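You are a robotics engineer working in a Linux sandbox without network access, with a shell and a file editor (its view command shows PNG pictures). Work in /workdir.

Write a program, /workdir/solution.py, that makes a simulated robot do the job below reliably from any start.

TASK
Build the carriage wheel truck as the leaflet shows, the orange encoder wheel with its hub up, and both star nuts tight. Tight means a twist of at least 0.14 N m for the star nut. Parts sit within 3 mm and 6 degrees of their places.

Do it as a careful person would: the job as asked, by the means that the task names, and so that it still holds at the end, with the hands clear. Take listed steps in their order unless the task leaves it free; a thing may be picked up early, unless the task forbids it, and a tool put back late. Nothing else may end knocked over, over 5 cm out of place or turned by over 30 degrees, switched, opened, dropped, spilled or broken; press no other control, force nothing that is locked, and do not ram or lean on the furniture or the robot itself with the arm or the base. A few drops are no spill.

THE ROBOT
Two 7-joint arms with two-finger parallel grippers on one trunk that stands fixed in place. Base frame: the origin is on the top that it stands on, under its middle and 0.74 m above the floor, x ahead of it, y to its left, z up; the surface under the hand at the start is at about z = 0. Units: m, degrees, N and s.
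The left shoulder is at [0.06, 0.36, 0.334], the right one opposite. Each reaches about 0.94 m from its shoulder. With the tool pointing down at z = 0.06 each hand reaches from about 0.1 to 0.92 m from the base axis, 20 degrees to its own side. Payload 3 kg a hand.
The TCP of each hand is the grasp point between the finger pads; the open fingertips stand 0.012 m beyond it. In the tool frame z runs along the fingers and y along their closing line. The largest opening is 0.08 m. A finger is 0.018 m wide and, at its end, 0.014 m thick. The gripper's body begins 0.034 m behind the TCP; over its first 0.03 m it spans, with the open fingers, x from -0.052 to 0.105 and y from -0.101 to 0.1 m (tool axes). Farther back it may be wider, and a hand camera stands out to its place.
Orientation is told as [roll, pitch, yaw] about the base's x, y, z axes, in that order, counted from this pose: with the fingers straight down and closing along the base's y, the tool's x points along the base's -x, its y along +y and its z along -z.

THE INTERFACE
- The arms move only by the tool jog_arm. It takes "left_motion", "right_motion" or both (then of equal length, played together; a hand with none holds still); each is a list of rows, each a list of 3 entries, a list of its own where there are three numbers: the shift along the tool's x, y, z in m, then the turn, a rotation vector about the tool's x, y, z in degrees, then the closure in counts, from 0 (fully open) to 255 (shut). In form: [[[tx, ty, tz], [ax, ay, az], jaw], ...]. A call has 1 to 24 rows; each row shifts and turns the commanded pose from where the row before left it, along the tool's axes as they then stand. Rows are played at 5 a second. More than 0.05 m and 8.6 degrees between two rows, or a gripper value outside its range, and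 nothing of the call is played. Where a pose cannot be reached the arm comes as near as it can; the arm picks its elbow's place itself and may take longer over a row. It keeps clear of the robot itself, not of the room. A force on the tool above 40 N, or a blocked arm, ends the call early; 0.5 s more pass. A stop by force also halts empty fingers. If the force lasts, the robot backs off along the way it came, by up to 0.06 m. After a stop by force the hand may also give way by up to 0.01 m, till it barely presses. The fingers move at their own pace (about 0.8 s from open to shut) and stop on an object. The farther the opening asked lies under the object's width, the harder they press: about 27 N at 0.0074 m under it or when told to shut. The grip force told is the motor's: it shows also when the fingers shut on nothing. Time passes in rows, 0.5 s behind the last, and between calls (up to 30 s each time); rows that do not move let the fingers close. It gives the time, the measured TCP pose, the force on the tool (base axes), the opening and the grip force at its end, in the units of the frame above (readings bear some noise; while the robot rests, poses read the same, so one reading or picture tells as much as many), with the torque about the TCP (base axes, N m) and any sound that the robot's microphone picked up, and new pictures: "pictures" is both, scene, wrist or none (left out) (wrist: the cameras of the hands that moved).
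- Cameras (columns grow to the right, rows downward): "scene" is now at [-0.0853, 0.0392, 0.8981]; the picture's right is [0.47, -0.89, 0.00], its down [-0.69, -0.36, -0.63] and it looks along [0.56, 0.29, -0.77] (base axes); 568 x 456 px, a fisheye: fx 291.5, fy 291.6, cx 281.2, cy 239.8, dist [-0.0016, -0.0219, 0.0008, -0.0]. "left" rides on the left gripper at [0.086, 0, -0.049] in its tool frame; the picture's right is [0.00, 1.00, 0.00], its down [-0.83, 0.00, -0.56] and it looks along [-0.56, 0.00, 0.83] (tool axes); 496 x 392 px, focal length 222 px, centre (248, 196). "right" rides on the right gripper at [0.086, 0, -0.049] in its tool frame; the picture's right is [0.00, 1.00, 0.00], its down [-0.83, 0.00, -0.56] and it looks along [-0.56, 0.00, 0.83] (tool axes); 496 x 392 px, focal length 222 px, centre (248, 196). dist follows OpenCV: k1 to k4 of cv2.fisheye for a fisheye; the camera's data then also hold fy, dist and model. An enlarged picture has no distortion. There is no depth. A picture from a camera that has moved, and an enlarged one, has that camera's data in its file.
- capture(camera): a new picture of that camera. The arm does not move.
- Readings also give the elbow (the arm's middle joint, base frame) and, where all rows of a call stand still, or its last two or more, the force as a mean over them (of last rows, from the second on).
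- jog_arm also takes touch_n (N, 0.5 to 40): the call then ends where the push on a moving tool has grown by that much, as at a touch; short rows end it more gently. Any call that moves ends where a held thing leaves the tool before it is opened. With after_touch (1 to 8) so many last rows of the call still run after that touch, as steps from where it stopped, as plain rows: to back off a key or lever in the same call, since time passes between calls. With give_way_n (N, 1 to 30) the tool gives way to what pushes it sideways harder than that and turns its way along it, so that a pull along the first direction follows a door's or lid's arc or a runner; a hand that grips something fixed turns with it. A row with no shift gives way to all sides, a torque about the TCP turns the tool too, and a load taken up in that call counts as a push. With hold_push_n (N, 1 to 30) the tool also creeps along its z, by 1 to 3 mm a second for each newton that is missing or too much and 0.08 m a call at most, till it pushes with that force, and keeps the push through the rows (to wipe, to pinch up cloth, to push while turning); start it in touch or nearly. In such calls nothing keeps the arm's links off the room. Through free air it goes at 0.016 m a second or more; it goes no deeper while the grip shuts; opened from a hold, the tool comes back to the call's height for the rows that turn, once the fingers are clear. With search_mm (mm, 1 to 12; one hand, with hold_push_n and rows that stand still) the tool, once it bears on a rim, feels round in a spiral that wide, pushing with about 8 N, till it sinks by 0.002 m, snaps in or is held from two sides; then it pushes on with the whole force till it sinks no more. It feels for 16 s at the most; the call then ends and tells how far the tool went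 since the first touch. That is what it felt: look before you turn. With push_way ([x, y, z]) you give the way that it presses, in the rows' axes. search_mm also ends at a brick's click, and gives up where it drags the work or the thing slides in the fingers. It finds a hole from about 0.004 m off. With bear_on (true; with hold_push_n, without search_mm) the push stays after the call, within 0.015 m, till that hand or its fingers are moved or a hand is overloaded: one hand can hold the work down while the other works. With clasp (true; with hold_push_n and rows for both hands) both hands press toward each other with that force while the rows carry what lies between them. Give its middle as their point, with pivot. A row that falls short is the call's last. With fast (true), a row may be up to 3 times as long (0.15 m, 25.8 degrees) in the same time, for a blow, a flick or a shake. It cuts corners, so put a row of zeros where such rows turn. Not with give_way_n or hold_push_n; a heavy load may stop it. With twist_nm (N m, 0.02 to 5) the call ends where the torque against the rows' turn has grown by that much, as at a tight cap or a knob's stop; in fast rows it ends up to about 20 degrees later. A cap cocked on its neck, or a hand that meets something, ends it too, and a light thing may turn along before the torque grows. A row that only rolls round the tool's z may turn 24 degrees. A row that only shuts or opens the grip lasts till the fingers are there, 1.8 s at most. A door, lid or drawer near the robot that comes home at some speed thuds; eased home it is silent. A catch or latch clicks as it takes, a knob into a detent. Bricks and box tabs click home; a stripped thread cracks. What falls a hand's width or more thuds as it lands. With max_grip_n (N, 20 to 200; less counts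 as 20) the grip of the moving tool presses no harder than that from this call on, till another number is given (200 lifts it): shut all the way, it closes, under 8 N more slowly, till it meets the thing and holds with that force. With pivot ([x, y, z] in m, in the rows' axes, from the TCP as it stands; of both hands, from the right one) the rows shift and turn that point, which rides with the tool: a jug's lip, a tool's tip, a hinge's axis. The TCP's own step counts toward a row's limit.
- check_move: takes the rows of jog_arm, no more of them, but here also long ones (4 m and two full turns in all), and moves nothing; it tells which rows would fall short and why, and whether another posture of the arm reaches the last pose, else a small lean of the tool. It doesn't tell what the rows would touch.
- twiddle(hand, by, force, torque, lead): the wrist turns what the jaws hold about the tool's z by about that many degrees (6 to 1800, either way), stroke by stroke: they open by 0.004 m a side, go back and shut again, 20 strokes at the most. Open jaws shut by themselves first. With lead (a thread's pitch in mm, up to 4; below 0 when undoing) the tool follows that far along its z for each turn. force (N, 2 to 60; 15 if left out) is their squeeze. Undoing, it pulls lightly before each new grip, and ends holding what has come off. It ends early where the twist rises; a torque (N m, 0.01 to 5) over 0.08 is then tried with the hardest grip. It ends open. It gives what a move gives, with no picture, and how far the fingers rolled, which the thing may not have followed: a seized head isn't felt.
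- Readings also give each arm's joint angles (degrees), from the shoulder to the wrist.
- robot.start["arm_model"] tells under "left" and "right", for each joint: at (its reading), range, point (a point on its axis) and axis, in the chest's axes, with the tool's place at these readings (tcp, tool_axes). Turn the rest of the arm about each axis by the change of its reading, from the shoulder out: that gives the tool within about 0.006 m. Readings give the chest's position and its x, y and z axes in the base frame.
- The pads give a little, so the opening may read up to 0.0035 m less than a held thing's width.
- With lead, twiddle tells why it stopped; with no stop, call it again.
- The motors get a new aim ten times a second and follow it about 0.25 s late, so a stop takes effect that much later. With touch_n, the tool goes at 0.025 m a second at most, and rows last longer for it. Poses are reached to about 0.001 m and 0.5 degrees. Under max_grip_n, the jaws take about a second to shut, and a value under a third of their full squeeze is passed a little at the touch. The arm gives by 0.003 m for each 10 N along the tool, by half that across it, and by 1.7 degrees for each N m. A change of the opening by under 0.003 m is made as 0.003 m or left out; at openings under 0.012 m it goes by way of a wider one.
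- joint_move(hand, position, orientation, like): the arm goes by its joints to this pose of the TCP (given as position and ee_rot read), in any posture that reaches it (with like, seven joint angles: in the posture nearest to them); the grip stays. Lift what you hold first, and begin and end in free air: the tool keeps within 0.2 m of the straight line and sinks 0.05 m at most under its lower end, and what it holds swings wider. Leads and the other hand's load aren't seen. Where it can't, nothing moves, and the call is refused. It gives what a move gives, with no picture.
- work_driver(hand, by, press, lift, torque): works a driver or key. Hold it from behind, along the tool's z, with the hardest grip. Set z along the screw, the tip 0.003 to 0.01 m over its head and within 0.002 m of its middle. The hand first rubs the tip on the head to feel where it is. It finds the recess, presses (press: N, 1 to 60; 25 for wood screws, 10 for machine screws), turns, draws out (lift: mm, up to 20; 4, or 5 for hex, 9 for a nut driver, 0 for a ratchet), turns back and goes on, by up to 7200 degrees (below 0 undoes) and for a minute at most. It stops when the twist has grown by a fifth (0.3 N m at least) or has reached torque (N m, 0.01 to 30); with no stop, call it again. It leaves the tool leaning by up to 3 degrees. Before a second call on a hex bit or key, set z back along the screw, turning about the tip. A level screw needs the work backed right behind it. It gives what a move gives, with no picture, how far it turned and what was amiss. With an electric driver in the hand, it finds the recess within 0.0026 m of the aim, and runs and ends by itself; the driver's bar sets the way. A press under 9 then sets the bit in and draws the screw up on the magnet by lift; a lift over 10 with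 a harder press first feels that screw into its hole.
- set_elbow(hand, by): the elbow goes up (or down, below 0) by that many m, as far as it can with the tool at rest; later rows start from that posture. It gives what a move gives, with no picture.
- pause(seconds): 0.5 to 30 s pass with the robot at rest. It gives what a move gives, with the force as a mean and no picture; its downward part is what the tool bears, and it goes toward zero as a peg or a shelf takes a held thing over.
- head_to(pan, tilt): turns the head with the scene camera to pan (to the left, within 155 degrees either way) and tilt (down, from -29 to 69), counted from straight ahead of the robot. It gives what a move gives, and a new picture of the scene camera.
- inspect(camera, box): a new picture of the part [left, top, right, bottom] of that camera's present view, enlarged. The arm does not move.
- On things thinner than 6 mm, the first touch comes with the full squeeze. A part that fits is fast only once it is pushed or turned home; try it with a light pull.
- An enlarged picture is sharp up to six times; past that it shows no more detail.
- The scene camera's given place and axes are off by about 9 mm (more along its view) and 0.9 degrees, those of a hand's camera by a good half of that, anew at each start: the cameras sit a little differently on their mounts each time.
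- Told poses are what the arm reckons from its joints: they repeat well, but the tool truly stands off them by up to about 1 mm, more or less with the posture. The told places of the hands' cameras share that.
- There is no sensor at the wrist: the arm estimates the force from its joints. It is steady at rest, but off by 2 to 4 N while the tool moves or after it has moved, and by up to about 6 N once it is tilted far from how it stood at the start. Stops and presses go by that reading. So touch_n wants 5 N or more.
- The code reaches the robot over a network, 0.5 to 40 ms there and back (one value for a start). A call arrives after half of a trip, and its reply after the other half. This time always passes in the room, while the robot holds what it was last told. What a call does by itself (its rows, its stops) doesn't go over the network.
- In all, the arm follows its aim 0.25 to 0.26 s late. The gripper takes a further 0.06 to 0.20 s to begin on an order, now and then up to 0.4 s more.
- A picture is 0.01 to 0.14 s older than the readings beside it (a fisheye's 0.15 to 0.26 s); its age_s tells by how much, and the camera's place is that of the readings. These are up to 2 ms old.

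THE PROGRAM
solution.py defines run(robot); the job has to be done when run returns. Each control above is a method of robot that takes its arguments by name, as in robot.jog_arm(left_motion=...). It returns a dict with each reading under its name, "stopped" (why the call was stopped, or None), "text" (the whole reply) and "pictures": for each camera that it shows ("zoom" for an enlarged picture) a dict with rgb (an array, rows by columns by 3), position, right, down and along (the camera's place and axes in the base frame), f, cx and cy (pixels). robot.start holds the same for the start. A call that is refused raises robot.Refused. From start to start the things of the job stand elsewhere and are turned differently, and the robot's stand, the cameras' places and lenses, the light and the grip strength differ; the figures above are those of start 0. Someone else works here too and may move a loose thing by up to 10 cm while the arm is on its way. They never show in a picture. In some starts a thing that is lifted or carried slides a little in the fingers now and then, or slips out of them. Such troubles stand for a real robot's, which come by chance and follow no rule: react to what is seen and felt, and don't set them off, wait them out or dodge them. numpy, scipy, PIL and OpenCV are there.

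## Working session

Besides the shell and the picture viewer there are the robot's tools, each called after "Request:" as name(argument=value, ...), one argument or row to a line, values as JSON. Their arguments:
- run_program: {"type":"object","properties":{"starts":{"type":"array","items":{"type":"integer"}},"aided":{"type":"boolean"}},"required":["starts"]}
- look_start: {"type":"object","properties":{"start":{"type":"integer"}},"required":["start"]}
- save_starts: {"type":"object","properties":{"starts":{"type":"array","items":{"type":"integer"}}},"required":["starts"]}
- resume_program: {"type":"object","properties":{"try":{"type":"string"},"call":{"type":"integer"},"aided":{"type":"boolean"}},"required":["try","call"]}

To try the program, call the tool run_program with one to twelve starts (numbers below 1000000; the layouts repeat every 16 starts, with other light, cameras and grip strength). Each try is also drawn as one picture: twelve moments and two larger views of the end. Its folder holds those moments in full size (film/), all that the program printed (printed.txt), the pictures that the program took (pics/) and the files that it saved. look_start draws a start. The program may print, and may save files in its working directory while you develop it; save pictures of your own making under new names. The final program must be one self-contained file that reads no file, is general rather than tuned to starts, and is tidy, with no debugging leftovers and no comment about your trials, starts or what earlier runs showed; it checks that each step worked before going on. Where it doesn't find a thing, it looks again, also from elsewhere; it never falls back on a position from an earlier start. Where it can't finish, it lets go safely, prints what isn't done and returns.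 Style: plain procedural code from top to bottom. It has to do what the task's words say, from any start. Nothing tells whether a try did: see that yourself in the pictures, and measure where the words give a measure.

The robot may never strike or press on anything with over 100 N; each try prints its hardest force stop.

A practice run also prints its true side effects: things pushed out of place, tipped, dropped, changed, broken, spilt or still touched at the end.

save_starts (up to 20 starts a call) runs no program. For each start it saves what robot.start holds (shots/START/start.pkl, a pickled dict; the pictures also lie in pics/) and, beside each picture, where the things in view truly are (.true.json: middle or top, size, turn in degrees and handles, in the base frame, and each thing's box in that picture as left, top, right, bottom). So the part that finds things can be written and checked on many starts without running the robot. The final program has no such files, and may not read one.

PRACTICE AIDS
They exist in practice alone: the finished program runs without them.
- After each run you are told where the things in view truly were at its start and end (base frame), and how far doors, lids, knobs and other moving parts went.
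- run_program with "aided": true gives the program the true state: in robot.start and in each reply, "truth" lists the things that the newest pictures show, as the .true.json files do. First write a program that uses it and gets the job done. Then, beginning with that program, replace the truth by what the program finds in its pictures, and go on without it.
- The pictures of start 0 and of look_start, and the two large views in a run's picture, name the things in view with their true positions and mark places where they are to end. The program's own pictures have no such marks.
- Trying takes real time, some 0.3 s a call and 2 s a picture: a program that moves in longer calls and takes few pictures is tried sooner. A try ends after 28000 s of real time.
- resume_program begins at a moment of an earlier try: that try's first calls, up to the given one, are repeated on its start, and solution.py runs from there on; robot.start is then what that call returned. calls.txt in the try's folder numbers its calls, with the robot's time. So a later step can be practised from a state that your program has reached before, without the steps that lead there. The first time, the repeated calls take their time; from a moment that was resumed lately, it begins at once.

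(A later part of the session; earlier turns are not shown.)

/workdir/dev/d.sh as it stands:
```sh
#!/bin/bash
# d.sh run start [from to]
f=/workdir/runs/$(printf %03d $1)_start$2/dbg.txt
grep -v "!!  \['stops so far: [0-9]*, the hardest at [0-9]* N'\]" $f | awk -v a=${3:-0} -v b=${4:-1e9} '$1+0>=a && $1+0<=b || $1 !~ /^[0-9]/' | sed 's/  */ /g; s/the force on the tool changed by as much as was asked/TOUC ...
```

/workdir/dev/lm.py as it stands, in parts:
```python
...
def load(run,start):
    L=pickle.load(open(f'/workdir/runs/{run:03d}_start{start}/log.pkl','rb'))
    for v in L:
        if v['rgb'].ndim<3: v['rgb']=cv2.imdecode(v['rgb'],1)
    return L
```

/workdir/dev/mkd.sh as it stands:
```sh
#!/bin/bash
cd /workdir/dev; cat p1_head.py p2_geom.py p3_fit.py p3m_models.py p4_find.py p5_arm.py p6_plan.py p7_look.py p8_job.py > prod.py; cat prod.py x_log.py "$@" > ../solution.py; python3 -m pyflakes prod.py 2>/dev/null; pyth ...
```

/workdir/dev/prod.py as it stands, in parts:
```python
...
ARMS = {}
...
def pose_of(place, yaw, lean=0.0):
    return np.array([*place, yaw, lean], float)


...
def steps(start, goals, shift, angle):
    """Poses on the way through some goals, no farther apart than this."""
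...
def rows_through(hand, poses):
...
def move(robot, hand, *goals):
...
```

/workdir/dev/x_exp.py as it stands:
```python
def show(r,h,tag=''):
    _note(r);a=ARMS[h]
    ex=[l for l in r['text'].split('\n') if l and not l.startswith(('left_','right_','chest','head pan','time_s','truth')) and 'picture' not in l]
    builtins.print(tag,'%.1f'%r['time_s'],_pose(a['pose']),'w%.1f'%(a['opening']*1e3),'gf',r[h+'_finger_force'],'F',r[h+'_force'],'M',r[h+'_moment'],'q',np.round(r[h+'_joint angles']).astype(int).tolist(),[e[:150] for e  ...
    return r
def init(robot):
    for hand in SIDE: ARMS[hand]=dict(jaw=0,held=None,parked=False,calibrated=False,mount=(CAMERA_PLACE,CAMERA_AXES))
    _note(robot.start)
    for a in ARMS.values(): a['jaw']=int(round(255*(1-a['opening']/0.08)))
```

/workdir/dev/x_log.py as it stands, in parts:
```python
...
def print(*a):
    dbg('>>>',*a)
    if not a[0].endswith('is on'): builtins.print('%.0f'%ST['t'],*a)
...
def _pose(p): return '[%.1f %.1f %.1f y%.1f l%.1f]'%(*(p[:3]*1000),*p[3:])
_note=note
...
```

```bash
cd /workdir/dev; sed 's/"right joints allow[^"]*"//; s/; the commanded pose is now the measured one//' ../runs/022_start25/printed.txt | cut -c1-220
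```

```text
 546.5 [296.4 -136.4 88.2 y73.5 l0.4] w43.9 gf 0.1 F [-0.3, 0.3, 0.0] M [0.03, 0.03, 0.02] q [-10, -3, 56, 169, 10, 13, -37] []
back 547.6 [296.4 -135.5 87.6 y145.8 l0.2] w39.9 gf 0.1 F [0.4, 0.1, -0.3] M [0.0, 0.08, 0.09] q [-2, -2, 47, 169, 6, 13, -106] []
shut 548.5 [296.4 -135.8 88.6 y145.7 l0.2] w30.8 gf 34.8 F [-1.1, 0.9, 2.5] M [-0.07, 0.21, 0.07] q [-2, -2, 47, 169, 6, 13, -106] []
turn 550.3 [296.9 -136.3 88.1 y1.1 l-0.1] w30.8 gf 35.0 F [5.0, 0.0, -1.0] M [0.2, -0.05, -0.03] q [-20, -3, 68, 169, 14, 13, 32] []
back 553.2 [296.7 -135.9 87.3 y146.3 l0.2] w39.8 gf 0.1 F [0.0, 1.1, -1.4] M [-0.09, -0.02, -0.07] q [-3, -2, 48, 169, 5, 13, -106] []
shut 554.2 [296.5 -136.2 87.2 y146.1 l0.2] w30.4 gf 34.7 F [-0.3, -1.5, -1.0] M [-0.1, 0.05, -0.04] q [-3, -2, 48, 169, 5, 13, -106] []
turn 557.2 [295.6 -136.4 86.6 y9.4 l0.1] w30.4 gf 35.0 F [-0.4, 0.9, -0.5] M [-0.18, -0.07, 0.0] q [-19, -3, 66, 169, 12, 13, 26] [, 'stopped in row 6 (right hand): the torque grew by the amount asked']
back 559.9 [295.5 -136.0 86.1 y146.3 l-0.2] w40.5 gf 0.1 F [1.4, -0.5, -1.1] M [0.15, 0.18, -0.02] q [-4, -2, 49, 169, 7, 12, -107] []
shut 560.8 [295.6 -136.0 86.2 y146.2 l-0.2] w30.9 gf 34.9 F [1.4, -0.2, -1.0] M [0.17, 0.11, -0.01] q [-4, -2, 49, 169, 7, 12, -107] []
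turn 563.3 [294.5 -136.7 86.1 y2.1 l-0.0] w30.9 gf 34.4 F [2.0, 4.2, -5.1] M [0.06, -0.02, 0.02] q [-20, -3, 67, 169, 12, 12, 33] []
back 566.3 [295.8 -136.1 85.9 y146.8 l0.1] w39.9 gf 0.1 F [0.5, -0.6, -0.7] M [-0.01, 0.14, 0.03] q [-5, -2, 50, 169, 6, 12, -107] []
shut 567.4 [295.2 -137.0 85.4 y146.1 l0.0] w31.1 gf 34.7 F [-4.2, -4.9, 5.1] M [-0.02, 0.1, 0.03] q [-5, -2, 50, 169, 6, 12, -106] []
turn 569.6 [294.3 -136.6 84.7 y2.4 l0.4] w31.1 gf 35.0 F [0.7, 3.8, -9.6] M [-0.31, 0.1, -0.05] q [-20, -2, 66, 169, 10, 12, 34] []
back 572.8 [295.9 -136.3 85.4 y146.3 l0.1] w40.1 gf 0.1 F [0.1, 1.6, -1.3] M [-0.16, -0.09, 0.12] q [-6, -1, 51, 169, 5, 12, -106] []
shut 573.7 [295.5 -136.8 85.3 y146.2 l0.1] w30.8 gf 35.0 F [-2.0, -1.4, -0.7] M [-0.01, -0.04, 0.2] q [-6, -2, 51, 169, 5, 12, -106] []
turn 575.4 [294.7 -136.8 84.7 y1.8 l0.1] w30.8 gf 34.4 F [1.5, 4.7, -6.8] M [-0.05, 0.21, 0.04] q [-20, -2, 66, 169, 9, 12, 36] []
back 578.0 [295.1 -135.7 84.3 y147.0 l0.0] w39.8 gf 0.0 F [0.7, -0.1, 0.1] M [0.01, 0.09, 0.09] q [-7, -1, 52, 169, 4, 12, -106] []
shut 579.1 [295.2 -136.6 84.1 y146.3 l-0.0] w30.3 gf 35.2 F [0.7, 0.2, -3.0] M [-0.02, -0.1, 0.07] q [-7, -1, 52, 169, 4, 12, -105] []
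turn 580.9 [294.3 -136.9 83.9 y2.3 l-0.0] w30.4 gf 35.3 F [1.4, -3.0, -5.5] M [-0.07, 0.28, 0.05] q [-12, -1, 57, 169, 4, 11, 38] []
back 584.1 [296.2 -136.0 84.5 y146.4 l-0.1] w40.5 gf 0.1 F [1.9, 0.3, -1.4] M [-0.08, 0.41, -0.01] q [-2, -1, 47, 169, 4, 12, -106] []
shut 585.0 [294.8 -137.2 83.9 y146.4 l-0.2] w30.6 gf 35.1 F [-1.8, -4.7, -1.2] M [0.11, 0.28, -0.12] q [-2, -1, 47, 169, 4, 12, -106] []
turn 586.1 [294.5 -137.5 83.9 y117.6 l0.1] w30.6 gf 34.8 F [1.8, -2.6, -0.6] M [0.12, -0.08, -0.01] q [-2, -1, 46, 169, 4, 12, -77] [, 'stopped in row 3 (right hand): the torque grew by the amount asked']
back 587.6 [294.8 -137.5 83.4 y146.7 l-0.3] w39.6 gf 0.1 F [1.7, 1.8, -0.8] M [-0.2, 0.29, 0.12] q [0, -1, 44, 169, 3, 12, -106] []
shut 588.6 [294.9 -137.3 83.5 y146.6 l-0.3] w30.8 gf 34.9 F [1.8, 2.2, -0.6] M [-0.08, 0.15, 0.11] q [0, -1, 44, 169, 3, 12, -106] []
turn 590.3 [293.4 -137.0 83.1 y2.3 l0.5] w30.6 gf 35.3 F [-0.7, 2.2, -1.8] M [0.34, 0.39, 0.05] q [-2, -1, 47, 169, 5, 12, 38] []
back 593.3 [294.4 -137.2 82.7 y146.9 l-0.2] w39.6 gf 0.0 F [1.5, -0.3, 0.3] M [0.06, 0.15, -0.12] q [4, -1, 40, 169, 2, 12, -105] []
shut 594.2 [294.3 -137.2 82.6 y146.8 l-0.2] w30.9 gf 35.1 F [1.3, 0.4, 0.6] M [0.05, 0.17, -0.07] q [4, 0, 40, 169, 2, 12, -105] []
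turn 596.1 [293.8 -137.3 82.4 y53.8 l0.5] w30.9 gf 34.8 F [-2.0, 0.8, 4.4] M [-0.02, 0.34, 0.2] q [3, 0, 41, 169, 3, 12, -13] [, 'stopped in row 5 (right hand): the torque grew by the amount asked']
back 598.1 [294.2 -137.2 81.7 y147.6 l-0.5] w39.9 gf 0.0 F [1.8, 0.6, -0.6] M [0.06, 0.08, 0.06] q [6, 0, 38, 169, 2, 12, -106] []
```

```bash
cd /workdir/dev; cat > x_e1.py <<'E'
def tr(robot,h):
    r=robot.capture(camera=h)
    return [(t['name'][:5],t.get('centre') or t.get('middle'),t['yaw']) for t in r['truth'] if t['name'] in('star nut','truck plate') and (t['name']!='star nut' or t['centre'][2]>0.05)]
def run(robot):
    init(robot);h='right';show(robot.start,h);a=ARMS[h]
    op=int(round(255*(1-0.040/0.08)))
    J=lambda rows,tag,**k: show(robot.jog_arm(**{h+'_motion':rows},**k),h,tag)
    Q=lambda rows,**k: _note(robot.jog_arm(**{h+'_motion':rows},**k))
    Q([[[0,0,0],[0,0,-24],op]]*3)
    for k in range(18):
        Q([[[0,0,0],[0,0,0],255]])
        y0=a['pose'][3]
        if k<13: Q([[[0,0,0],[0,0,24],255]]*6)
        else:
            for i in range(6):
                r=Q([[[0,0,0],[0,0,8],255]]*3+[[[0,0,0],[0,0,0],255]]*2)
                builtins.print('  y%.1f'%a['pose'][3],'w%.1f'%(a['opening']*1e3),r[h+'_moment'][2],tr(robot,h),[l for l in r['text'].split('\n') if 'sound' in l or 'stop' in l])
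        d=y0-a['pose'][3]
        n=int(np.ceil(abs(d)/24))
        Q([[[0,0,0],[0,0,0],op],[[0,0,d/360*0.00125],[0,0,0],op]]+[[[0,0,0],[0,0,-d/n],op]]*n)
        builtins.print(k,_pose(a['pose']),tr(robot,h))
E
./mkd.sh x_exp.py x_e1.py
```

```text
1380 prod.py
```

Request:
resume_program(
  try="020_start25",
  call=567,
  aided=true,
)

```text
start 25: the program ran to its end; ended at 688 s after 128 calls; force stops 0; side effects: none; picture: runs/023_start25/film.png
truly, at the start (base frame, m): truck plate middle [0.293, -0.056, 0.038], turned -87.0 degrees; grooved wheel middle [0.4, -0.189, 0.009], turned 63.0 degrees; grooved wheel middle [0.279, -0.496, 0.009], turned 156.0 degrees; encoder wheel middle [0.322, -0.231, 0.013], turned -11.0 degrees; keeper bar middle [0.423, -0.035, 0.005], turned -81.0 degrees; star nut middle [0.331, 0.298, 0.008], turned 11.0 degrees; star nut middle [0.298, -0.325, 0.008], turned 99.0 degrees; leaflet middle [0.614, -0.065, 0.133], turned -75.0 degrees
truly, at the end (base frame, m): truck plate middle [0.293, -0.056, 0.038], turned -88.0 degrees; grooved wheel middle [0.296, -0.136, 0.033], turned 110.0 degrees; brass spacer middle [0.296, -0.136, 0.047], turned -175.0 degrees; grooved wheel middle [0.289, 0.024, 0.033], turned -143.0 degrees; encoder wheel middle [0.292, -0.057, 0.039], turned 89.0 degrees; keeper bar middle [0.292, -0.056, 0.057], turned -88.0 degrees; star nut middle [0.296, -0.136, 0.071], turned 2.0 degrees; star nut middle [0.298, -0.325, 0.008], turned 99.0 degrees; leaflet middle [0.614, -0.065, 0.133], turned -75.0 degrees; eyelet bar middle [0.42, 0.85, 0.014], turned -96.0 degrees
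[0.296, -0.136, 0.071], 23.0)] []
  y3.5 w31.1 0.36 [('truck', [0.293, -0.056, 0.038], -88.0), ('star ', [0.296, -0.136, 0.071], 2.0)] []
14 [296.9 -135.8 80.3 y146.8 l0.0] [('truck', [0.293, -0.056, 0.038], -88.0), ('star ', [0.296, -0.136, 0.071], 3.0)]
  y122.9 w31.1 0.32 [('truck', [0.293, -0.056, 0.038], -88.0), ('star ', [0.296, -0.136, 0.071], 2.0)] []
  y99.1 w30.8 0.55 [('truck', [0.293, -0.056, 0.038], -88.0), ('star ', [0.296, -0.136, 0.071], 2.0)] []
  y75.2 w30.4 0.45 [('truck', [0.293, -0.056, 0.038], -88.0), ('star ', [0.296, -0.136, 0.071], 2.0)] []
  y50.7 w30.4 0.04 [('truck', [0.293, -0.056, 0.038], -88.0), ('star ', [0.296, -0.136, 0.071], 2.0)] []
  y26.9 w30.9 0.26 [('truck', [0.293, -0.056, 0.038], -88.0), ('star ', [0.296, -0.136, 0.071], 2.0)] []
  y3.2 w31.1 0.3 [('truck', [0.293, -0.056, 0.038], -88.0), ('star ', [0.296, -0.136, 0.071], 2.0)] []
15 [296.6 -135.9 80.4 y146.3 l0.0] [('truck', [0.293, -0.056, 0.038], -88.0), ('star ', [0.296, -0.136, 0.071], 2.0)]
  y122.5 w31.1 0.41 [('truck', [0.293, -0.056, 0.038], -88.0), ('star ', [0.296, -0.136, 0.071], 2.0)] []
  y98.6 w30.9 0.47 [('truck', [0.293, -0.056, 0.038], -88.0), ('star ', [0.296, -0.136, 0.071], 2.0)] []
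  y74.8 w30.4 0.42 [('truck', [0.293, -0.056, 0.038], -88.0), ('star ', [0.296, -0.136, 0.071], 2.0)] []
  y50.1 w30.4 -0.02 [('truck', [0.293, -0.056, 0.038], -88.0), ('star ', [0.296, -0.136, 0.071], 2.0)] []
  y26.4 w30.9 0.16 [('truck', [0.293, -0.056, 0.038], -88.0), ('star ', [0.296, -0.136, 0.071], 2.0)] []
  y2.5 w31.1 0.22 [('truck', [0.293, -0.056, 0.038], -88.0), ('star ', [0.296, -0.136, 0.071], 2.0)] []
16 [296.9 -135.8 79.6 y145.9 l0.3] [('truck', [0.293, -0.056, 0.038], -88.0), ('star ', [0.296, -0.136, 0.071], 2.0)]
  y121.9 w31.1 0.28 [('truck', [0.293, -0.056, 0.038], -88.0), ('star ', [0.296, -0.136, 0.071], 2.0)] []
  y98.2 w30.9 0.38 [('truck', [0.293, -0.056, 0.038], -88.0), ('star ', [0.296, -0.136, 0.071], 2.0)] []
  y74.1 w30.4 0.49 [('truck', [0.293, -0.056, 0.038], -88.0), ('star ', [0.296, -0.136, 0.071], 2.0)] []
  y49.5 w30.4 0.16 [('truck', [0.293, -0.056, 0.038], -88.0), ('star ', [0.296, -0.136, 0.071], 2.0)] []
  y25.7 w30.9 0.23 [('truck', [0.293, -0.056, 0.038], -88.0), ('star ', [0.296, -0.136, 0.071], 2.0)] []
  y1.9 w31.1 0.42 [('truck', [0.293, -0.056, 0.038], -88.0), ('star ', [0.296, -0.136, 0.071], 2.0)] []
17 [296.7 -136.2 78.6 y145.5 l0.0] [('truck', [0.293, -0.056, 0.038], -88.0), ('star ', [0.296, -0.136, 0.071], 2.0)]
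```

```bash
cd /workdir/dev; sed "s/('truck', //; s/('star ', //" ../runs/023_start25/printed.txt | cut -c1-120 | head -34; grep -n -i "tight\|torque\|twist" ../shots/*/pics/*.true.json | head -3; python3 - <<'E'
import json,glob
f=glob.glob('/workdir/shots/0/pics/*scene*.true.json')[0]
d=json.load(open(f));print([t for t in (d if isinstance(d,list) else d['things']) if 'nut' in t['name']][:1])
E
```

```text
 546.5 [296.4 -136.4 88.2 y73.5 l0.4] w43.9 gf 0.1 F [-0.3, 0.3, 0.0] M [0.03, 0.03, 0.02] q [-10, -3, 56, 169, 10, 13, 
0 [296.7 -135.9 87.3 y146.3 l0.2] [[0.293, -0.056, 0.038], -88.0), [0.296, -0.136, 0.078], -141.0)]
1 [296.7 -135.7 86.8 y146.7 l0.0] [[0.293, -0.056, 0.038], -88.0), [0.296, -0.136, 0.077], 75.0)]
2 [296.5 -135.6 86.8 y146.1 l0.2] [[0.293, -0.056, 0.038], -88.0), [0.296, -0.136, 0.077], -70.0)]
3 [296.9 -136.0 86.2 y146.5 l-0.0] [[0.292, -0.056, 0.038], -88.0), [0.295, -0.136, 0.076], 145.0)]
4 [296.8 -135.7 85.9 y146.9 l0.2] [[0.293, -0.056, 0.038], -88.0), [0.296, -0.136, 0.076], 1.0)]
5 [297.0 -136.1 85.1 y146.7 l-0.1] [[0.292, -0.056, 0.038], -88.0), [0.295, -0.136, 0.075], -143.0)]
6 [296.1 -135.5 83.9 y146.7 l0.1] [[0.292, -0.056, 0.038], -88.0), [0.295, -0.136, 0.075], 75.0)]
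7 [296.5 -135.6 83.8 y146.8 l0.0] [[0.293, -0.056, 0.038], -88.0), [0.296, -0.136, 0.074], -71.0)]
8 [296.6 -135.9 83.0 y147.1 l-0.0] [[0.293, -0.056, 0.038], -88.0), [0.296, -0.136, 0.074], 144.0)]
9 [296.8 -136.0 82.3 y147.4 l0.1] [[0.293, -0.056, 0.038], -88.0), [0.296, -0.136, 0.073], 0.0)]
10 [296.4 -135.8 82.2 y147.5 l0.1] [[0.293, -0.056, 0.038], -88.0), [0.296, -0.136, 0.073], -144.0)]
11 [296.8 -136.0 82.0 y147.4 l0.1] [[0.293, -0.056, 0.038], -88.0), [0.296, -0.136, 0.072], 72.0)]
12 [296.3 -136.0 81.4 y147.1 l0.1] [[0.293, -0.056, 0.038], -88.0), [0.296, -0.136, 0.072], -72.0)]
  y123.2 w30.6 -0.09 [[0.293, -0.056, 0.038], -88.0), [0.296, -0.136, 0.071], -96.0)] []
  y98.9 w30.6 -0.01 [[0.293, -0.056, 0.038], -88.0), [0.296, -0.136, 0.071], -121.0)] []
  y75.2 w30.4 0.03 [[0.293, -0.056, 0.038], -88.0), [0.296, -0.136, 0.071], -144.0)] []
  y51.2 w30.4 0.13 [[0.293, -0.056, 0.038], -88.0), [0.296, -0.136, 0.071], -168.0)] []
  y27.1 w30.4 0.04 [[0.293, -0.056, 0.038], -88.0), [0.296, -0.136, 0.071], 167.0)] []
  y3.2 w30.4 0.03 [[0.293, -0.056, 0.038], -88.0), [0.296, -0.136, 0.071], 143.0)] []
13 [296.4 -135.6 80.6 y147.2 l-0.1] [[0.293, -0.056, 0.038], -88.0), [0.296, -0.136, 0.071], 143.0)]
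  y123.0 w30.9 0.0 [[0.293, -0.056, 0.038], -88.0), [0.296, -0.136, 0.071], 119.0)] []
  y99.1 w30.9 0.04 [[0.293, -0.056, 0.038], -88.0), [0.296, -0.136, 0.071], 95.0)] []
  y75.1 w30.9 0.03 [[0.293, -0.056, 0.038], -88.0), [0.296, -0.136, 0.071], 71.0)] []
  y50.9 w30.9 0.07 [[0.293, -0.056, 0.038], -88.0), [0.296, -0.136, 0.071], 47.0)] []
  y26.8 w30.9 0.2 [[0.293, -0.056, 0.038], -88.0), [0.296, -0.136, 0.071], 23.0)] []
  y3.5 w31.1 0.36 [[0.293, -0.056, 0.038], -88.0), [0.296, -0.136, 0.071], 2.0)] []
14 [296.9 -135.8 80.3 y146.8 l0.0] [[0.293, -0.056, 0.038], -88.0), [0.296, -0.136, 0.071], 3.0)]
  y122.9 w31.1 0.32 [[0.293, -0.056, 0.038], -88.0), [0.296, -0.136, 0.071], 2.0)] []
  y99.1 w30.8 0.55 [[0.293, -0.056, 0.038], -88.0), [0.296, -0.136, 0.071], 2.0)] []
  y75.2 w30.4 0.45 [[0.293, -0.056, 0.038], -88.0), [0.296, -0.136, 0.071], 2.0)] []
  y50.7 w30.4 0.04 [[0.293, -0.056, 0.038], -88.0), [0.296, -0.136, 0.071], 2.0)] []
  y26.9 w30.9 0.26 [[0.293, -0.056, 0.038], -88.0), [0.296, -0.136, 0.071], 2.0)] []
  y3.2 w31.1 0.3 [[0.293, -0.056, 0.038], -88.0), [0.296, -0.136, 0.071], 2.0)] []
[{'name': 'star nut', 'centre': [0.193, 0.124, 0.008], 'size': [0.032, 0.032, 0.016], 'yaw': 74.0, 'tilt': 0, 'foot_top_z': [0.0, 0.016], 'box': [291, 347, 301, 357]}]
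```

```bash
cd /workdir/dev; W=170 ./d.sh 20 19 | grep -E ">>>|goto .*None|thread_on|tighten|put_down" | head -70; W=200 ./d.sh 20 19 | grep -A1 thread_on | grep goto; python3 - <<'E'
import json,numpy as np
L=json.load(open('layouts.json'))
for k,v in L.items():
    p=[t for t in v if t['name']=='truck plate'][0];c=np.array(p['centre'][:2]);u=np.array([np.cos(np.radians(p['yaw'])),np.sin(np.radians(p['yaw']))])*.08
    print(k,c,p['yaw'],[(np.round(s,3).tolist(),round(np.hypot(*(s-[.06,.36])),2),round(np.hypot(*(s-[.06,-.36])),2)) for s in (c-u,c+u)])
E
```

```text
 39.0 #33 >>> spacer: the spacer is no longer there
 65.9 #64 thread_on left ('spacer', -1)
 94.2 #99 >>> spacer is on
 114.5 #119 thread_on left ('spacer', 1)
 143.1 #154 >>> spacer is on
 171.9 #182 thread_on left ('wheel', -1)
 197.1 #211 >>> wheel is on
 227.3 #240 thread_on right ('wheel', 1)
 227.3 #261 goto right None of 21 checks 41 elbows [[0, 36, 65], [12, -20, 61]]
 227.3 #261 >>> wheel: the stud is out of reach with this grip
 227.3 #261 put_down right
 263.9 #291 thread_on left ('wheel', 1)
 292.5 #326 >>> wheel is on
 314.6 #346 thread_on left ('spacer', -1)
 339.6 #377 >>> spacer is on
 368.2 #409 thread_on left ('spacer', 1)
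 396.1 #444 >>> spacer is on
 413.4 #464 thread_on left ('encoder', 0)
 413.4 #527 goto left None of 21 checks 120 elbows [[-4, 37, 65], [-5, -40, 64]]
 413.4 #527 >>> encoder: the stud is out of reach with this grip
 413.4 #527 put_down left
 450.4 #559 thread_on right ('encoder', 0)
 470.0 #584 >>> encoder is on
 488.5 #604 thread_on right ('bar', 0)
 519.4 #641 >>> bar is on
 536.7 #661 thread_on right ('nut', -1)
 556.6 #685 tighten ('nut', -1)
 733.1 #708 >>> nut is on
 751.3 #728 thread_on right ('nut', 1)
 764.2 #753 tighten ('nut', 1)
 768.9 #780 goto right None of 21 checks 169 elbows [[1, 34, 66], [10, -19, 61]]
 785.2 #790 goto left None of 0 checks 171 elbows [[-4, 37, 65], [-10, -48, 60]]
 785.2 #790 >>> nut: the nut is out of reach
 785.2 #790 tighten ('nut', 1)
 801.0 #821 goto right None of 21 checks 194 elbows [[1, 34, 66], [9, -19, 61]]
 817.1 #831 goto left None of 0 checks 196 elbows [[-4, 37, 64], [-10, -48, 59]]
 817.1 #831 >>> nut: the nut is out of reach
 817.1 #831 tighten ('nut', 1)
 833.1 #862 goto right None of 21 checks 219 elbows [[1, 34, 66], [9, -19, 61]]
 849.5 #872 goto left None of 0 checks 221 elbows [[-4, 37, 64], [-10, -48, 59]]
 849.5 #872 >>> nut: the nut is out of reach
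 849.5 #872 tighten ('nut', 1)
 866.1 #903 goto right None of 21 checks 244 elbows [[1, 34, 66], [9, -19, 61]]
 882.5 #913 goto left None of 0 checks 246 elbows [[-4, 38, 64], [-10, -48, 59]]
 882.5 #913 >>> nut: the nut is out of reach
 882.5 #913 tighten ('nut', 1)
 899.2 #944 goto right None of 21 checks 269 elbows [[1, 34, 66], [9, -19, 61]]
 915.4 #954 goto left None of 0 checks 271 elbows [[-4, 37, 64], [-10, -48, 59]]
 915.4 #954 >>> nut: the nut is out of reach
 915.4 #954 tighten ('nut', 1)
 931.7 #985 goto right None of 21 checks 294 elbows [[1, 34, 66], [9, -19, 61]]
 948.2 #995 goto left None of 0 checks 296 elbows [[-4, 37, 64], [-10, -48, 59]]
 948.2 #995 >>> nut: the nut is out of reach
 948.2 #995 tighten ('nut', 1)
 965.3 #1026 goto right None of 21 checks 319 elbows [[1, 34, 66], [9, -19, 61]]
 982.7 #1036 goto left None of 0 checks 321 elbows [[-4, 37, 64], [-10, -49, 59]]
 982.7 #1036 >>> nut: the nut is out of reach
 982.7 #1036 tighten ('nut', 1)
1000.6 #1067 goto right None of 21 checks 344 elbows [[1, 34, 66], [9, -19, 61]]
1017.0 #1077 goto left None of 0 checks 346 elbows [[-5, 37, 64], [-10, -49, 59]]
1017.0 #1077 >>> nut: the nut is out of reach
1017.0 #1077 >>> not done
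 68.0 #66 goto left [226.3 74.7 47.0 y-89.7 l-0.2] of 21 checks 6 elbows [[5, 32, 66], [-5, -40, 64]]
 116.8 #121 goto left [123.2 196.1 47.0 y-83.8 l29.9] of 8 checks 10 elbows [[-15, 35, 58], [-5, -40, 64]]
 174.3 #184 goto left [226.4 74.7 47.0 y-89.7 l-0.7] of 21 checks 16 elbows [[0, 29, 65], [-5, -40, 64]]
 227.3 #261 goto right None of 21 checks 41 elbows [[0, 36, 65], [12, -20, 61]]
 266.1 #293 goto left [122.7 197.1 47.0 y-83.9 l29.9] of 9 checks 46 elbows [[-16, 35, 58], [-5, -40, 64]]
 316.8 #348 goto left [226.3 75.2 59.7 y-89.7 l-0.1] of 21 checks 50 elbows [[-3, 28, 64], [-4, -40, 64]]
 370.5 #411 goto left [122.8 196.8 62.2 y-83.9 l30.2] of 9 checks 54 elbows [[-14, 35, 59], [-5, -40, 64]]
 413.4 #527 goto left None of 21 checks 120 elbows [[-4, 37, 65], [-5, -40, 64]]
 452.6 #561 goto right [174.7 135.5 53.5 y92.0 l-0.1] of 21 checks 125 elbows [[1, 34, 66], [12, -21, 62]]
 491.6 #606 goto right [175.0 136.0 69.0 y129.6 l0.0] of 1 checks 129 elbows [[1, 34, 66], [13, -21, 62]]
 539.8 #663 goto right [226.3 73.9 82.4 y129.1 l0.4] of 21 checks 133 elbows [[1, 34, 66], [13, -24, 63]]
 754.1 #738 goto right [124.0 196.8 83.9 y-21.5 l14.5] of 21 checks 147 elbows [[1, 34, 66], [8, -17, 60]]
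0 [0.318 0.087] -88.0 [([0.315, 0.167], np.float64(0.32), np.float64(0.59)), ([0.321, 0.007], np.float64(0.44), np.float64(0.45))]
1 [ 0.259 -0.104] 47.0 [([0.204, -0.163], np.float64(0.54), np.float64(0.24)), ([0.314, -0.045], np.float64(0.48), np.float64(0.4))]
2 [0.281 0.006] -91.0 [([0.282, 0.086], np.float64(0.35), np.float64(0.5)), ([0.28, -0.074], np.float64(0.49), np.float64(0.36))]
3 [0.175 0.137] -50.0 [([0.124, 0.198], np.float64(0.17), np.float64(0.56)), ([0.226, 0.076], np.float64(0.33), np.float64(0.47))]
4 [0.294 0.107] -92.0 [([0.297, 0.187], np.float64(0.29), np.float64(0.6)), ([0.291, 0.027], np.float64(0.41), np.float64(0.45))]
5 [ 0.239 -0.049] 91.0 [([0.24, -0.129], np.float64(0.52), np.float64(0.29)), ([0.238, 0.031], np.float64(0.37), np.float64(0.43))]
6 [ 0.3   -0.072] -90.0 [([0.3, 0.008], np.float64(0.43), np.float64(0.44)), ([0.3, -0.152], np.float64(0.57), np.float64(0.32))]
7 [0.267 0.057] -88.0 [([0.264, 0.137], np.float64(0.3), np.float64(0.54)), ([0.27, -0.023], np.float64(0.44), np.float64(0.4))]
8 [0.3   0.101] -90.0 [([0.3, 0.181], np.float64(0.3), np.float64(0.59)), ([0.3, 0.021], np.float64(0.42), np.float64(0.45))]
9 [ 0.293 -0.056] -87.0 [([0.289, 0.024], np.float64(0.41), np.float64(0.45)), ([0.297, -0.136], np.float64(0.55), np.float64(0.33))]
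10 [0.341 0.097] -7.0 [([0.262, 0.107], np.float64(0.32), np.float64(0.51)), ([0.42, 0.087], np.float64(0.45), np.float64(0.57))]
11 [0.258 0.038] -94.0 [([0.264, 0.118], np.float64(0.32), np.float64(0.52)), ([0.252, -0.042], np.float64(0.45), np.float64(0.37))]
12 [0.339 0.179] -90.0 [([0.339, 0.259], np.float64(0.3), np.float64(0.68)), ([0.339, 0.099], np.float64(0.38), np.float64(0.54))]
13 [ 0.27  -0.023] -88.0 [([0.267, 0.057], np.float64(0.37), np.float64(0.47)), ([0.273, -0.103], np.float64(0.51), np.float64(0.33))]
14 [0.201 0.013] 18.0 [([0.125, -0.012], np.float64(0.38), np.float64(0.35)), ([0.277, 0.038], np.float64(0.39), np.float64(0.45))]
15 [0.295 0.163] -86.0 [([0.289, 0.243], np.float64(0.26), np.float64(0.64)), ([0.301, 0.083], np.float64(0.37), np.float64(0.5))]
```

```bash
cd /workdir/dev; cat > x_e1.py <<'E'
def chk(robot,h,goals):
    rows=rows_through(h,steps(ARMS[h]['pose'],goals,1.0,45))
    t=robot.check_move(**{h+'_motion':rows})['text']
    return t
def run(robot):
    init(robot);h='right';show(robot.start,h);show(robot.start,'left');a=ARMS[h]
    move(robot,h,pose_of((0.24,0.1,0.15),a['pose'][3]))
    move(robot,h,pose_of((0.24,0.1,0.15),70));show(robot.pause(seconds=.5),h)
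    for yaw in (-20,40,100,160):
        builtins.print(yaw,chk(robot,h,[pose_of((0.124,0.197,0.12),yaw),pose_of((0.124,0.197,0.08),yaw)])[:420])
    for y in (0.05,0.1,0.15,0.2,0.25):
        line=[]
        for x in (0.1,0.12,0.14,0.16,0.18,0.2):
            line.append(''.join('.' if 'short' in chk(robot,h,[pose_of((x,y,0.12),yaw),pose_of((x,y,0.08),yaw)]) else 'o' for yaw in (0,45,90,135,180)))
        builtins.print(y,line)
    for by in (-0.1,-0.1):
        show(robot.set_elbow(hand=h,by=by),h,'elbow');builtins.print(robot.pause(seconds=.5)['right_elbow'])
        for yaw in (-20,40,100,160):
            builtins.print(yaw,chk(robot,h,[pose_of((0.124,0.197,0.12),yaw),pose_of((0.124,0.197,0.08),yaw)])[:150])
E
./mkd.sh x_exp.py x_e1.py
```

```text
1380 prod.py
```

Request:
resume_program(
  try="020_start19",
  call=753,
)

```text
start 19: the program ran to its end; ended at 777 s after 169 calls; force stops 0; side effects: none; picture: runs/024_start19/film.png
truly, at the start (base frame, m): truck plate middle [0.175, 0.137, 0.038], turned -50.0 degrees; brass spacer middle [0.433, 0.075, 0.005], turned -69.0 degrees; brass spacer middle [0.326, 0.312, 0.005], turned 80.0 degrees; grooved wheel middle [0.464, 0.422, 0.009], turned -115.0 degrees; brass spacer middle [0.423, 0.006, 0.005], turned -118.0 degrees; brass spacer middle [0.499, -0.016, 0.005], turned -173.0 degrees; grooved wheel middle [0.369, -0.143, 0.009], turned 156.0 degrees; encoder wheel middle [0.147, -0.185, 0.013], turned -91.0 degrees; keeper bar middle [0.438, 0.257, 0.005], turned -69.0 degrees; star nut middle [0.329, 0.126, 0.008], turned -162.0 degrees; star nut middle [0.23, -0.092, 0.008], turned 50.0 degrees; leaflet middle [0.646, 0.099, 0.133], turned -93.0 degrees
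truly, at the end (base frame, m): truck plate middle [0.174, 0.136, 0.038], turned -50.0 degrees; brass spacer middle [0.226, 0.075, 0.047], turned -163.0 degrees; brass spacer middle [0.122, 0.197, 0.019], turned 43.0 degrees; grooved wheel middle [0.226, 0.075, 0.033], turned 174.0 degrees; brass spacer middle [0.226, 0.074, 0.019], turned -133.0 degrees; brass spacer middle [0.123, 0.197, 0.047], turned -97.0 degrees; grooved wheel middle [0.123, 0.198, 0.033], turned 168.0 degrees; encoder wheel middle [0.174, 0.136, 0.039], turned -48.0 degrees; keeper bar middle [0.174, 0.135, 0.057], turned -50.0 degrees; star nut middle [0.225, 0.074, 0.071], turned -103.0 degrees; star nut middle [0.123, 0.197, 0.078], turned -65.0 degrees; leaflet middle [0.646, 0.099, 0.133], turned -93.0 degrees
.025 m and 5.0 degrees; no clear posture reaches the last pose from here; it does with the tool turned by [23.0, 19.0, 0.0] degrees about the base axes)
100 right hand would fall short: row 1, 2 (row 1: the arm would meet the other arm; short by 0.025 m and 5.0 degrees; no clear posture reaches the last pose from here; it does with the tool turned by [3.0, -15.0, 0.0] degrees about the base axes)
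160 right hand would fall short: row 3, 4 (row 3: the arm would meet the other arm; short by 0.024 m and 15.0 degrees; no clear posture reaches the last pose from here; it does with the tool turned by [14.0, -5.0, 0.0] degrees about the base axes)
0.05 ['ooooo', 'ooooo', 'ooooo', 'ooooo', 'ooooo', 'ooooo']
0.1 ['ooooo', 'ooooo', 'ooooo', 'ooooo', 'ooooo', 'ooooo']
0.15 ['ooooo', 'ooooo', 'ooooo', 'ooooo', 'ooooo', 'ooooo']
0.2 ['.....', '.....', '.....', '.....', 'o.ooo', 'ooooo']
0.25 ['.....', '.....', '.....', '.....', '.....', '.....']
elbow 774.1 [239.6 100.6 149.1 y69.8 l0.1] w40.3 gf 0.0 F [0.1, -0.3, -0.3] M [0.05, 0.12, -0.01] q [-12, 49, 81, 133, -62, 58, 40] []
[0.3191, -0.33, 0.531]
-20 right hand would fall short: row 2, 3 (row 2: the arm would meet the other arm; short by 0.023 m and 13.0 degrees; no clear posture reaches the last p
40 right hand would fall short: row 1, 2 (row 1: the arm would meet the other arm; short by 0.023 m and 4.0 degrees; no clear posture reaches the last po
100 right hand would fall short: row 1, 2 (row 1: the arm would meet the other arm; short by 0.022 m and 4.0 degrees; no clear posture reaches the last po
160 right hand would fall short: row 3, 4 (row 3: the arm would meet the other arm; short by 0.022 m and 13.0 degrees; no clear posture reaches the last p
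elbow 776.4 [239.5 100.4 148.8 y69.8 l0.1] w40.3 gf 0.1 F [0.0, -0.4, 1.5] M [0.03, 0.07, 0.07] q [-14, 69, 87, 132, -76, 74, 46] []
[0.3678, -0.3512, 0.443]
-20 right hand would fall short: row 2, 3 (row 2: the arm would meet the other arm; short by 0.023 m and 13.0 degrees; no clear posture reaches the last p
40 right hand would fall short: row 1, 2 (row 1: the arm would meet the other arm; short by 0.022 m and 4.0 degrees; no clear posture reaches the last po
100 right hand would fall short: row 1, 2 (row 1: the arm would meet the other arm; short by 0.022 m and 4.0 degrees; no clear posture reaches the last po
160 right hand would fall short: row 3, 4 (row 3: the arm would meet the other arm; short by 0.022 m and 13.0 degrees; no clear posture reaches the last p
```

```bash
cd /workdir/dev; cat ../runs/024_start19/printed.txt | cut -c1-480
```

```text
 764.2 [123.8 196.8 120.0 y-21.7 l14.6] w40.3 gf 0.1 F [-0.2, 1.1, 1.9] M [-0.06, 0.02, 0.05] q [88, 21, -6, 126, 31, 33, 78] ["right joints allow a turn about the tool's z of: [50.0, -350.0]"]
 764.2 [331.3 700.0 422.8 y44.8 l0.0] w24.3 gf 0.0 F [-0.5, -0.2, 0.7] M [0.22, -0.01, 0.17] q [-38, -23, -11, 129, -5, 74, -3] ["right joints allow a turn about the tool's z of: [50.0, -350.0]"]
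 769.7 [239.6 100.4 148.8 y69.8 l0.2] w40.3 gf 0.1 F [1.0, -0.5, 0.3] M [0.09, 0.15, -0.05] q [76, 9, -7, 138, 2, 33, -2] []
-20 right hand would fall short: row 2, 3 (row 2: the arm would meet the other arm; short by 0.024 m and 14.0 degrees; no clear posture reaches the last pose from here; it does with the tool turned by [5.0, 14.0, 0.0] degrees about the base axes)
40 right hand would fall short: row 1, 2 (row 1: the arm would meet the other arm; short by 0.025 m and 5.0 degrees; no clear posture reaches the last pose from here; it does with the tool turned by [23.0, 19.0, 0.0] degrees about the base axes)
100 right hand would fall short: row 1, 2 (row 1: the arm would meet the other arm; short by 0.025 m and 5.0 degrees; no clear posture reaches the last pose from here; it does with the tool turned by [3.0, -15.0, 0.0] degrees about the base axes)
160 right hand would fall short: row 3, 4 (row 3: the arm would meet the other arm; short by 0.024 m and 15.0 degrees; no clear posture reaches the last pose from here; it does with the tool turned by [14.0, -5.0, 0.0] degrees about the base axes)
0.05 ['ooooo', 'ooooo', 'ooooo', 'ooooo', 'ooooo', 'ooooo']
0.1 ['ooooo', 'ooooo', 'ooooo', 'ooooo', 'ooooo', 'ooooo']
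0.15 ['ooooo', 'ooooo', 'ooooo', 'ooooo', 'ooooo', 'ooooo']
0.2 ['.....', '.....', '.....', '.....', 'o.ooo', 'ooooo']
0.25 ['.....', '.....', '.....', '.....', '.....', '.....']
elbow 774.1 [239.6 100.6 149.1 y69.8 l0.1] w40.3 gf 0.0 F [0.1, -0.3, -0.3] M [0.05, 0.12, -0.01] q [-12, 49, 81, 133, -62, 58, 40] []
[0.3191, -0.33, 0.531]
-20 right hand would fall short: row 2, 3 (row 2: the arm would meet the other arm; short by 0.023 m and 13.0 degrees; no clear posture reaches the last p
40 right hand would fall short: row 1, 2 (row 1: the arm would meet the other arm; short by 0.023 m and 4.0 degrees; no clear posture reaches the last po
100 right hand would fall short: row 1, 2 (row 1: the arm would meet the other arm; short by 0.022 m and 4.0 degrees; no clear posture reaches the last po
160 right hand would fall short: row 3, 4 (row 3: the arm would meet the other arm; short by 0.022 m and 13.0 degrees; no clear posture reaches the last p
elbow 776.4 [239.5 100.4 148.8 y69.8 l0.1] w40.3 gf 0.1 F [0.0, -0.4, 1.5] M [0.03, 0.07, 0.07] q [-14, 69, 87, 132, -76, 74, 46] []
[0.3678, -0.3512, 0.443]
-20 right hand would fall short: row 2, 3 (row 2: the arm would meet the other arm; short by 0.023 m and 13.0 degrees; no clear posture reaches the last p
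40 right hand would fall short: row 1, 2 (row 1: the arm would meet the other arm; short by 0.022 m and 4.0 degrees; no clear posture reaches the last po
100 right hand would fall short: row 1, 2 (row 1: the arm would meet the other arm; short by 0.022 m and 4.0 degrees; no clear posture reaches the last po
160 right hand would fall short: row 3, 4 (row 3: the arm would meet the other arm; short by 0.022 m and 13.0 degrees; no clear posture reaches the last p
```

```bash
cd /workdir/runs; echo seat heights; cat 020_start*/dbg.txt | grep -E " seat (spacer|wheel|encoder|bar)" | awk '{k=$4; v=$5; a[k]=a[k]" "v} END{for(k in a) print k, a[k]}'; echo; grep -h ">>>" 0{16,17,18,19,20}_start*/dbg.txt 2>/dev/null | grep -v "is on" | sed 's/.*>>> //' | sort | uniq -c | sort -rn; grep "no longer\|met something\|where it had" 020_start*/dbg.txt | sed 's/  */ /g' | cut -c1-110; grep -h "left the tool" 0*/dbg.txt | sed 's/  */ /g' | cut -c1-220
```

```text
seat heights
spacer  -0.31 -0.72 -0.27 -0.23 7.39 -0.49 -1.04 -0.09 -0.84 -0.24 -1.43 0.10 -1.02 -0.17 -1.10 -0.33 -1.27 -0.53 -0.88 -0.13 -0.30 -0.48 -1.05 -0.02 -0.30 -0.34 -0.80 -0.19 -1.16 -0.27 -1.30 -0.33 -0.21 -0.76 -0.49 0.16 -1.03 -0.11 -0.63 6.82 -0.37 -0.54 -0.40 -0.35 -1.04 -0.64 -0.97
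wheel  -0.19 -0.11 0.32 0.09 -0.27 -0.32 -0.22 -0.06 -0.40 -0.37 0.05 0.22 -0.28 -0.28 -0.33 -0.22 0.24 0.04 -0.09 -0.34 -0.05 0.00 -0.37 0.26
encoder  -0.03 0.73 -0.45 1.08 1.39 0.12 0.24 0.27 0.32 0.94 0.16
bar  -0.04 2.85 -0.66 0.21 -0.35 -0.26 -0.10 -0.29 0.02 2.20 2.70

     32 encoder: no encoder was where it had been seen
     24 bar: no bar was found in reach
     21 spacer: the stud is out of reach with this grip
     16 bar: the plate could not be measured
     12 done
     11 not done
      8 spacer: no spacer was found in reach
      8 nut: the nut is out of reach
      5 spacer: the spacer is no longer there
      3 wheel: the wheel is no longer there
      3 nut: the nut is not down
      2 wheel: the stud is out of reach with this grip
      2 spacer: the plate could not be measured
      2 spacer: a move was stopped
      2 bar: a move was stopped
      1 wheel: no wheel was found in reach
      1 spacer: no spacer was where it had been seen
      1 nut: the nut is no longer there
      1 encoder: the stud is out of reach with this grip
      1 encoder: the fingers met something over the encoder
      1 encoder: a move was stopped
      1 bar: the stud is out of reach with this grip
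020_start16/dbg.txt: 355.9 #367 >>> encoder: the fingers met something over the encoder
020_start17/dbg.txt: 106.8 #107 >>> spacer: the spacer is no longer there
020_start19/dbg.txt: 39.0 #33 >>> spacer: the spacer is no longer there
020_start24/dbg.txt: 350.0 #516 >>> spacer: no spacer was where it had been seen
020_start24/dbg.txt: 399.7 #640 >>> spacer: the spacer is no longer there
020_start28/dbg.txt: 477.4 #496 >>> nut: the nut is no longer there
020_start31/dbg.txt: 123.8 #178 >>> spacer: the spacer is no longer there
 56.9 #51 !! ['stopped in row 12 (right hand): the held thing left the tool; the commanded pose is now the measured one'] [('[206.4 -159.2 120.7 y56.2 l14.2]', 0.0, [-1.9, -0.2, 0.8])]
 44.9 #38 !! ['stopped in row 1 (left hand): the held thing left the tool; the commanded pose is now the measured one'] [('[407.9 64.5 43.6 y-40.2 l0.4]', 0.0, [-0.7, -0.6, -0.9])]
 330.8 #354 !! ['stopped in row 1 (left hand): the held thing left the tool; the commanded pose is now the measured one'] [('[219.6 -124.4 60.7 y-102.2 l0.2]', 0.0, [-0.9, 0.0, -2.4])]
 403.2 #432 !! ['stopped in row 1 (left hand): the held thing left the tool; the commanded pose is now the measured one'] [('[314.6 -218.7 44.0 y-113.8 l-0.3]', 0.0, [0.2, -1.0, -0.7])]
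 437.4 #460 !! ['stopped in row 1 (left hand): the held thing left the tool; the commanded pose is now the measured one'] [('[317.2 -220.9 44.2 y-113.9 l0.0]', 0.0, [-1.0, -0.4, -1.8])]
```

```bash
cd /workdir/dev; grep -n "left the tool" ../runs/020_start17/dbg.txt | cut -c1-20; W=220 ./d.sh 20 17 | grep -B14 -A14 "left the tool"
```

```text
18:  56.9 #51       
 28.1 #21 goto right [208.2 -70.2 135.0 y137.7 l0.0] of 46 checks 1 elbows [[-6, 42, 63], [5, -34, 66]]
 30.0 #25 goto right [217.3 -61.7 135.0 y137.5 l0.0] of 48 checks 2 elbows [[-6, 42, 63], [6, -34, 66]]
 31.0 #27 plate right [ 259.56 -102.98 0.62] 47.59 v4 sh 0.83 0.84
 31.0 #27 pick ('spacer', -1)
 38.2 #30 goto right [414.7 -229.4 15.9 y50.2 l15.0] of 72 checks 3 elbows [[-6, 42, 63], [16, -32, 64]]
 39.2 #32 stock 5 whe(349,-295)3.2 spa(405,-158)3.5 spa(415,-230)3.0 spa(457,-140)2.7
 39.2 #33 part True spacer [ 415.32 -229.71 -0.22] -0.0 v6 sh 0.90
 42.2 #37 part True spacer [ 415.34 -229.78 0.15] -0.0 v7 sh 0.97
 44.0 #39 aim [0.37 0.32 0.43]
 48.4 #43 held True [-4.03 -0.03 14.94] lean 14.8 skew -0.02 w 0.0166 v8 sh 1.00
 50.1 #45 put_on right ('spacer', -1)
 53.0 #47 goto right [217.0 -61.5 135.0 y137.6 l0.0] of 48 checks 4 elbows [[-6, 42, 63], [5, -34, 66]]
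 54.0 #49 plate right [ 259.65 -103.35 0.7 ] 47.58 v9 sh 0.83 0.83
 54.0 #49 thread_on right ('spacer', -1)
 56.9 #51 !! ['row 12 (right hand): the held thing left the tool; the commanded pose is now the measured one'] [('[206.4 -159.2 120.7 y56.2 l14.2]', 0.0, [-1.9, -0.2, 0.8])]
 56.9 #51 >>> spacer: a move was stopped
 56.9 #51 recover
 58.0 #52 pick ('spacer', -1)
 61.8 #55 goto right [404.7 -158.4 15.9 y45.3 l15.0] of 74 checks 6 elbows [[-6, 42, 63], [17, -31, 64]]
 62.8 #57 stock 10 spa(455,-137)3.3 spa(405,-156)3.0
 62.8 #58 part True spacer [ 405.07 -155.97 -0.14] 0.0 v11 sh 0.96
 65.8 #62 part True spacer [ 404.72 -156.09 0.39] -0.0 v12 sh 0.97
 65.8 #62 aim [ 0.11 0.25 -0.32]
 70.1 #66 held True [-2.79 -0.05 14.91] lean 15.1 skew -0.01 w 0.017 v13 sh 0.95
 71.8 #68 put_on right ('spacer', -1)
 74.9 #70 goto right [217.1 -61.9 135.0 y137.6 l0.0] of 48 checks 7 elbows [[-6, 42, 63], [5, -33, 66]]
 75.9 #72 plate right [ 259.51 -103.14 0.48] 47.60 v14 sh 0.83 0.83
 75.9 #72 thread_on right ('spacer', -1)
 78.6 #74 goto right [206.0 -161.1 47.0 y68.6 l15.1] of 13 checks 8 elbows [[-6, 42, 63], [0, -34, 66]]
```

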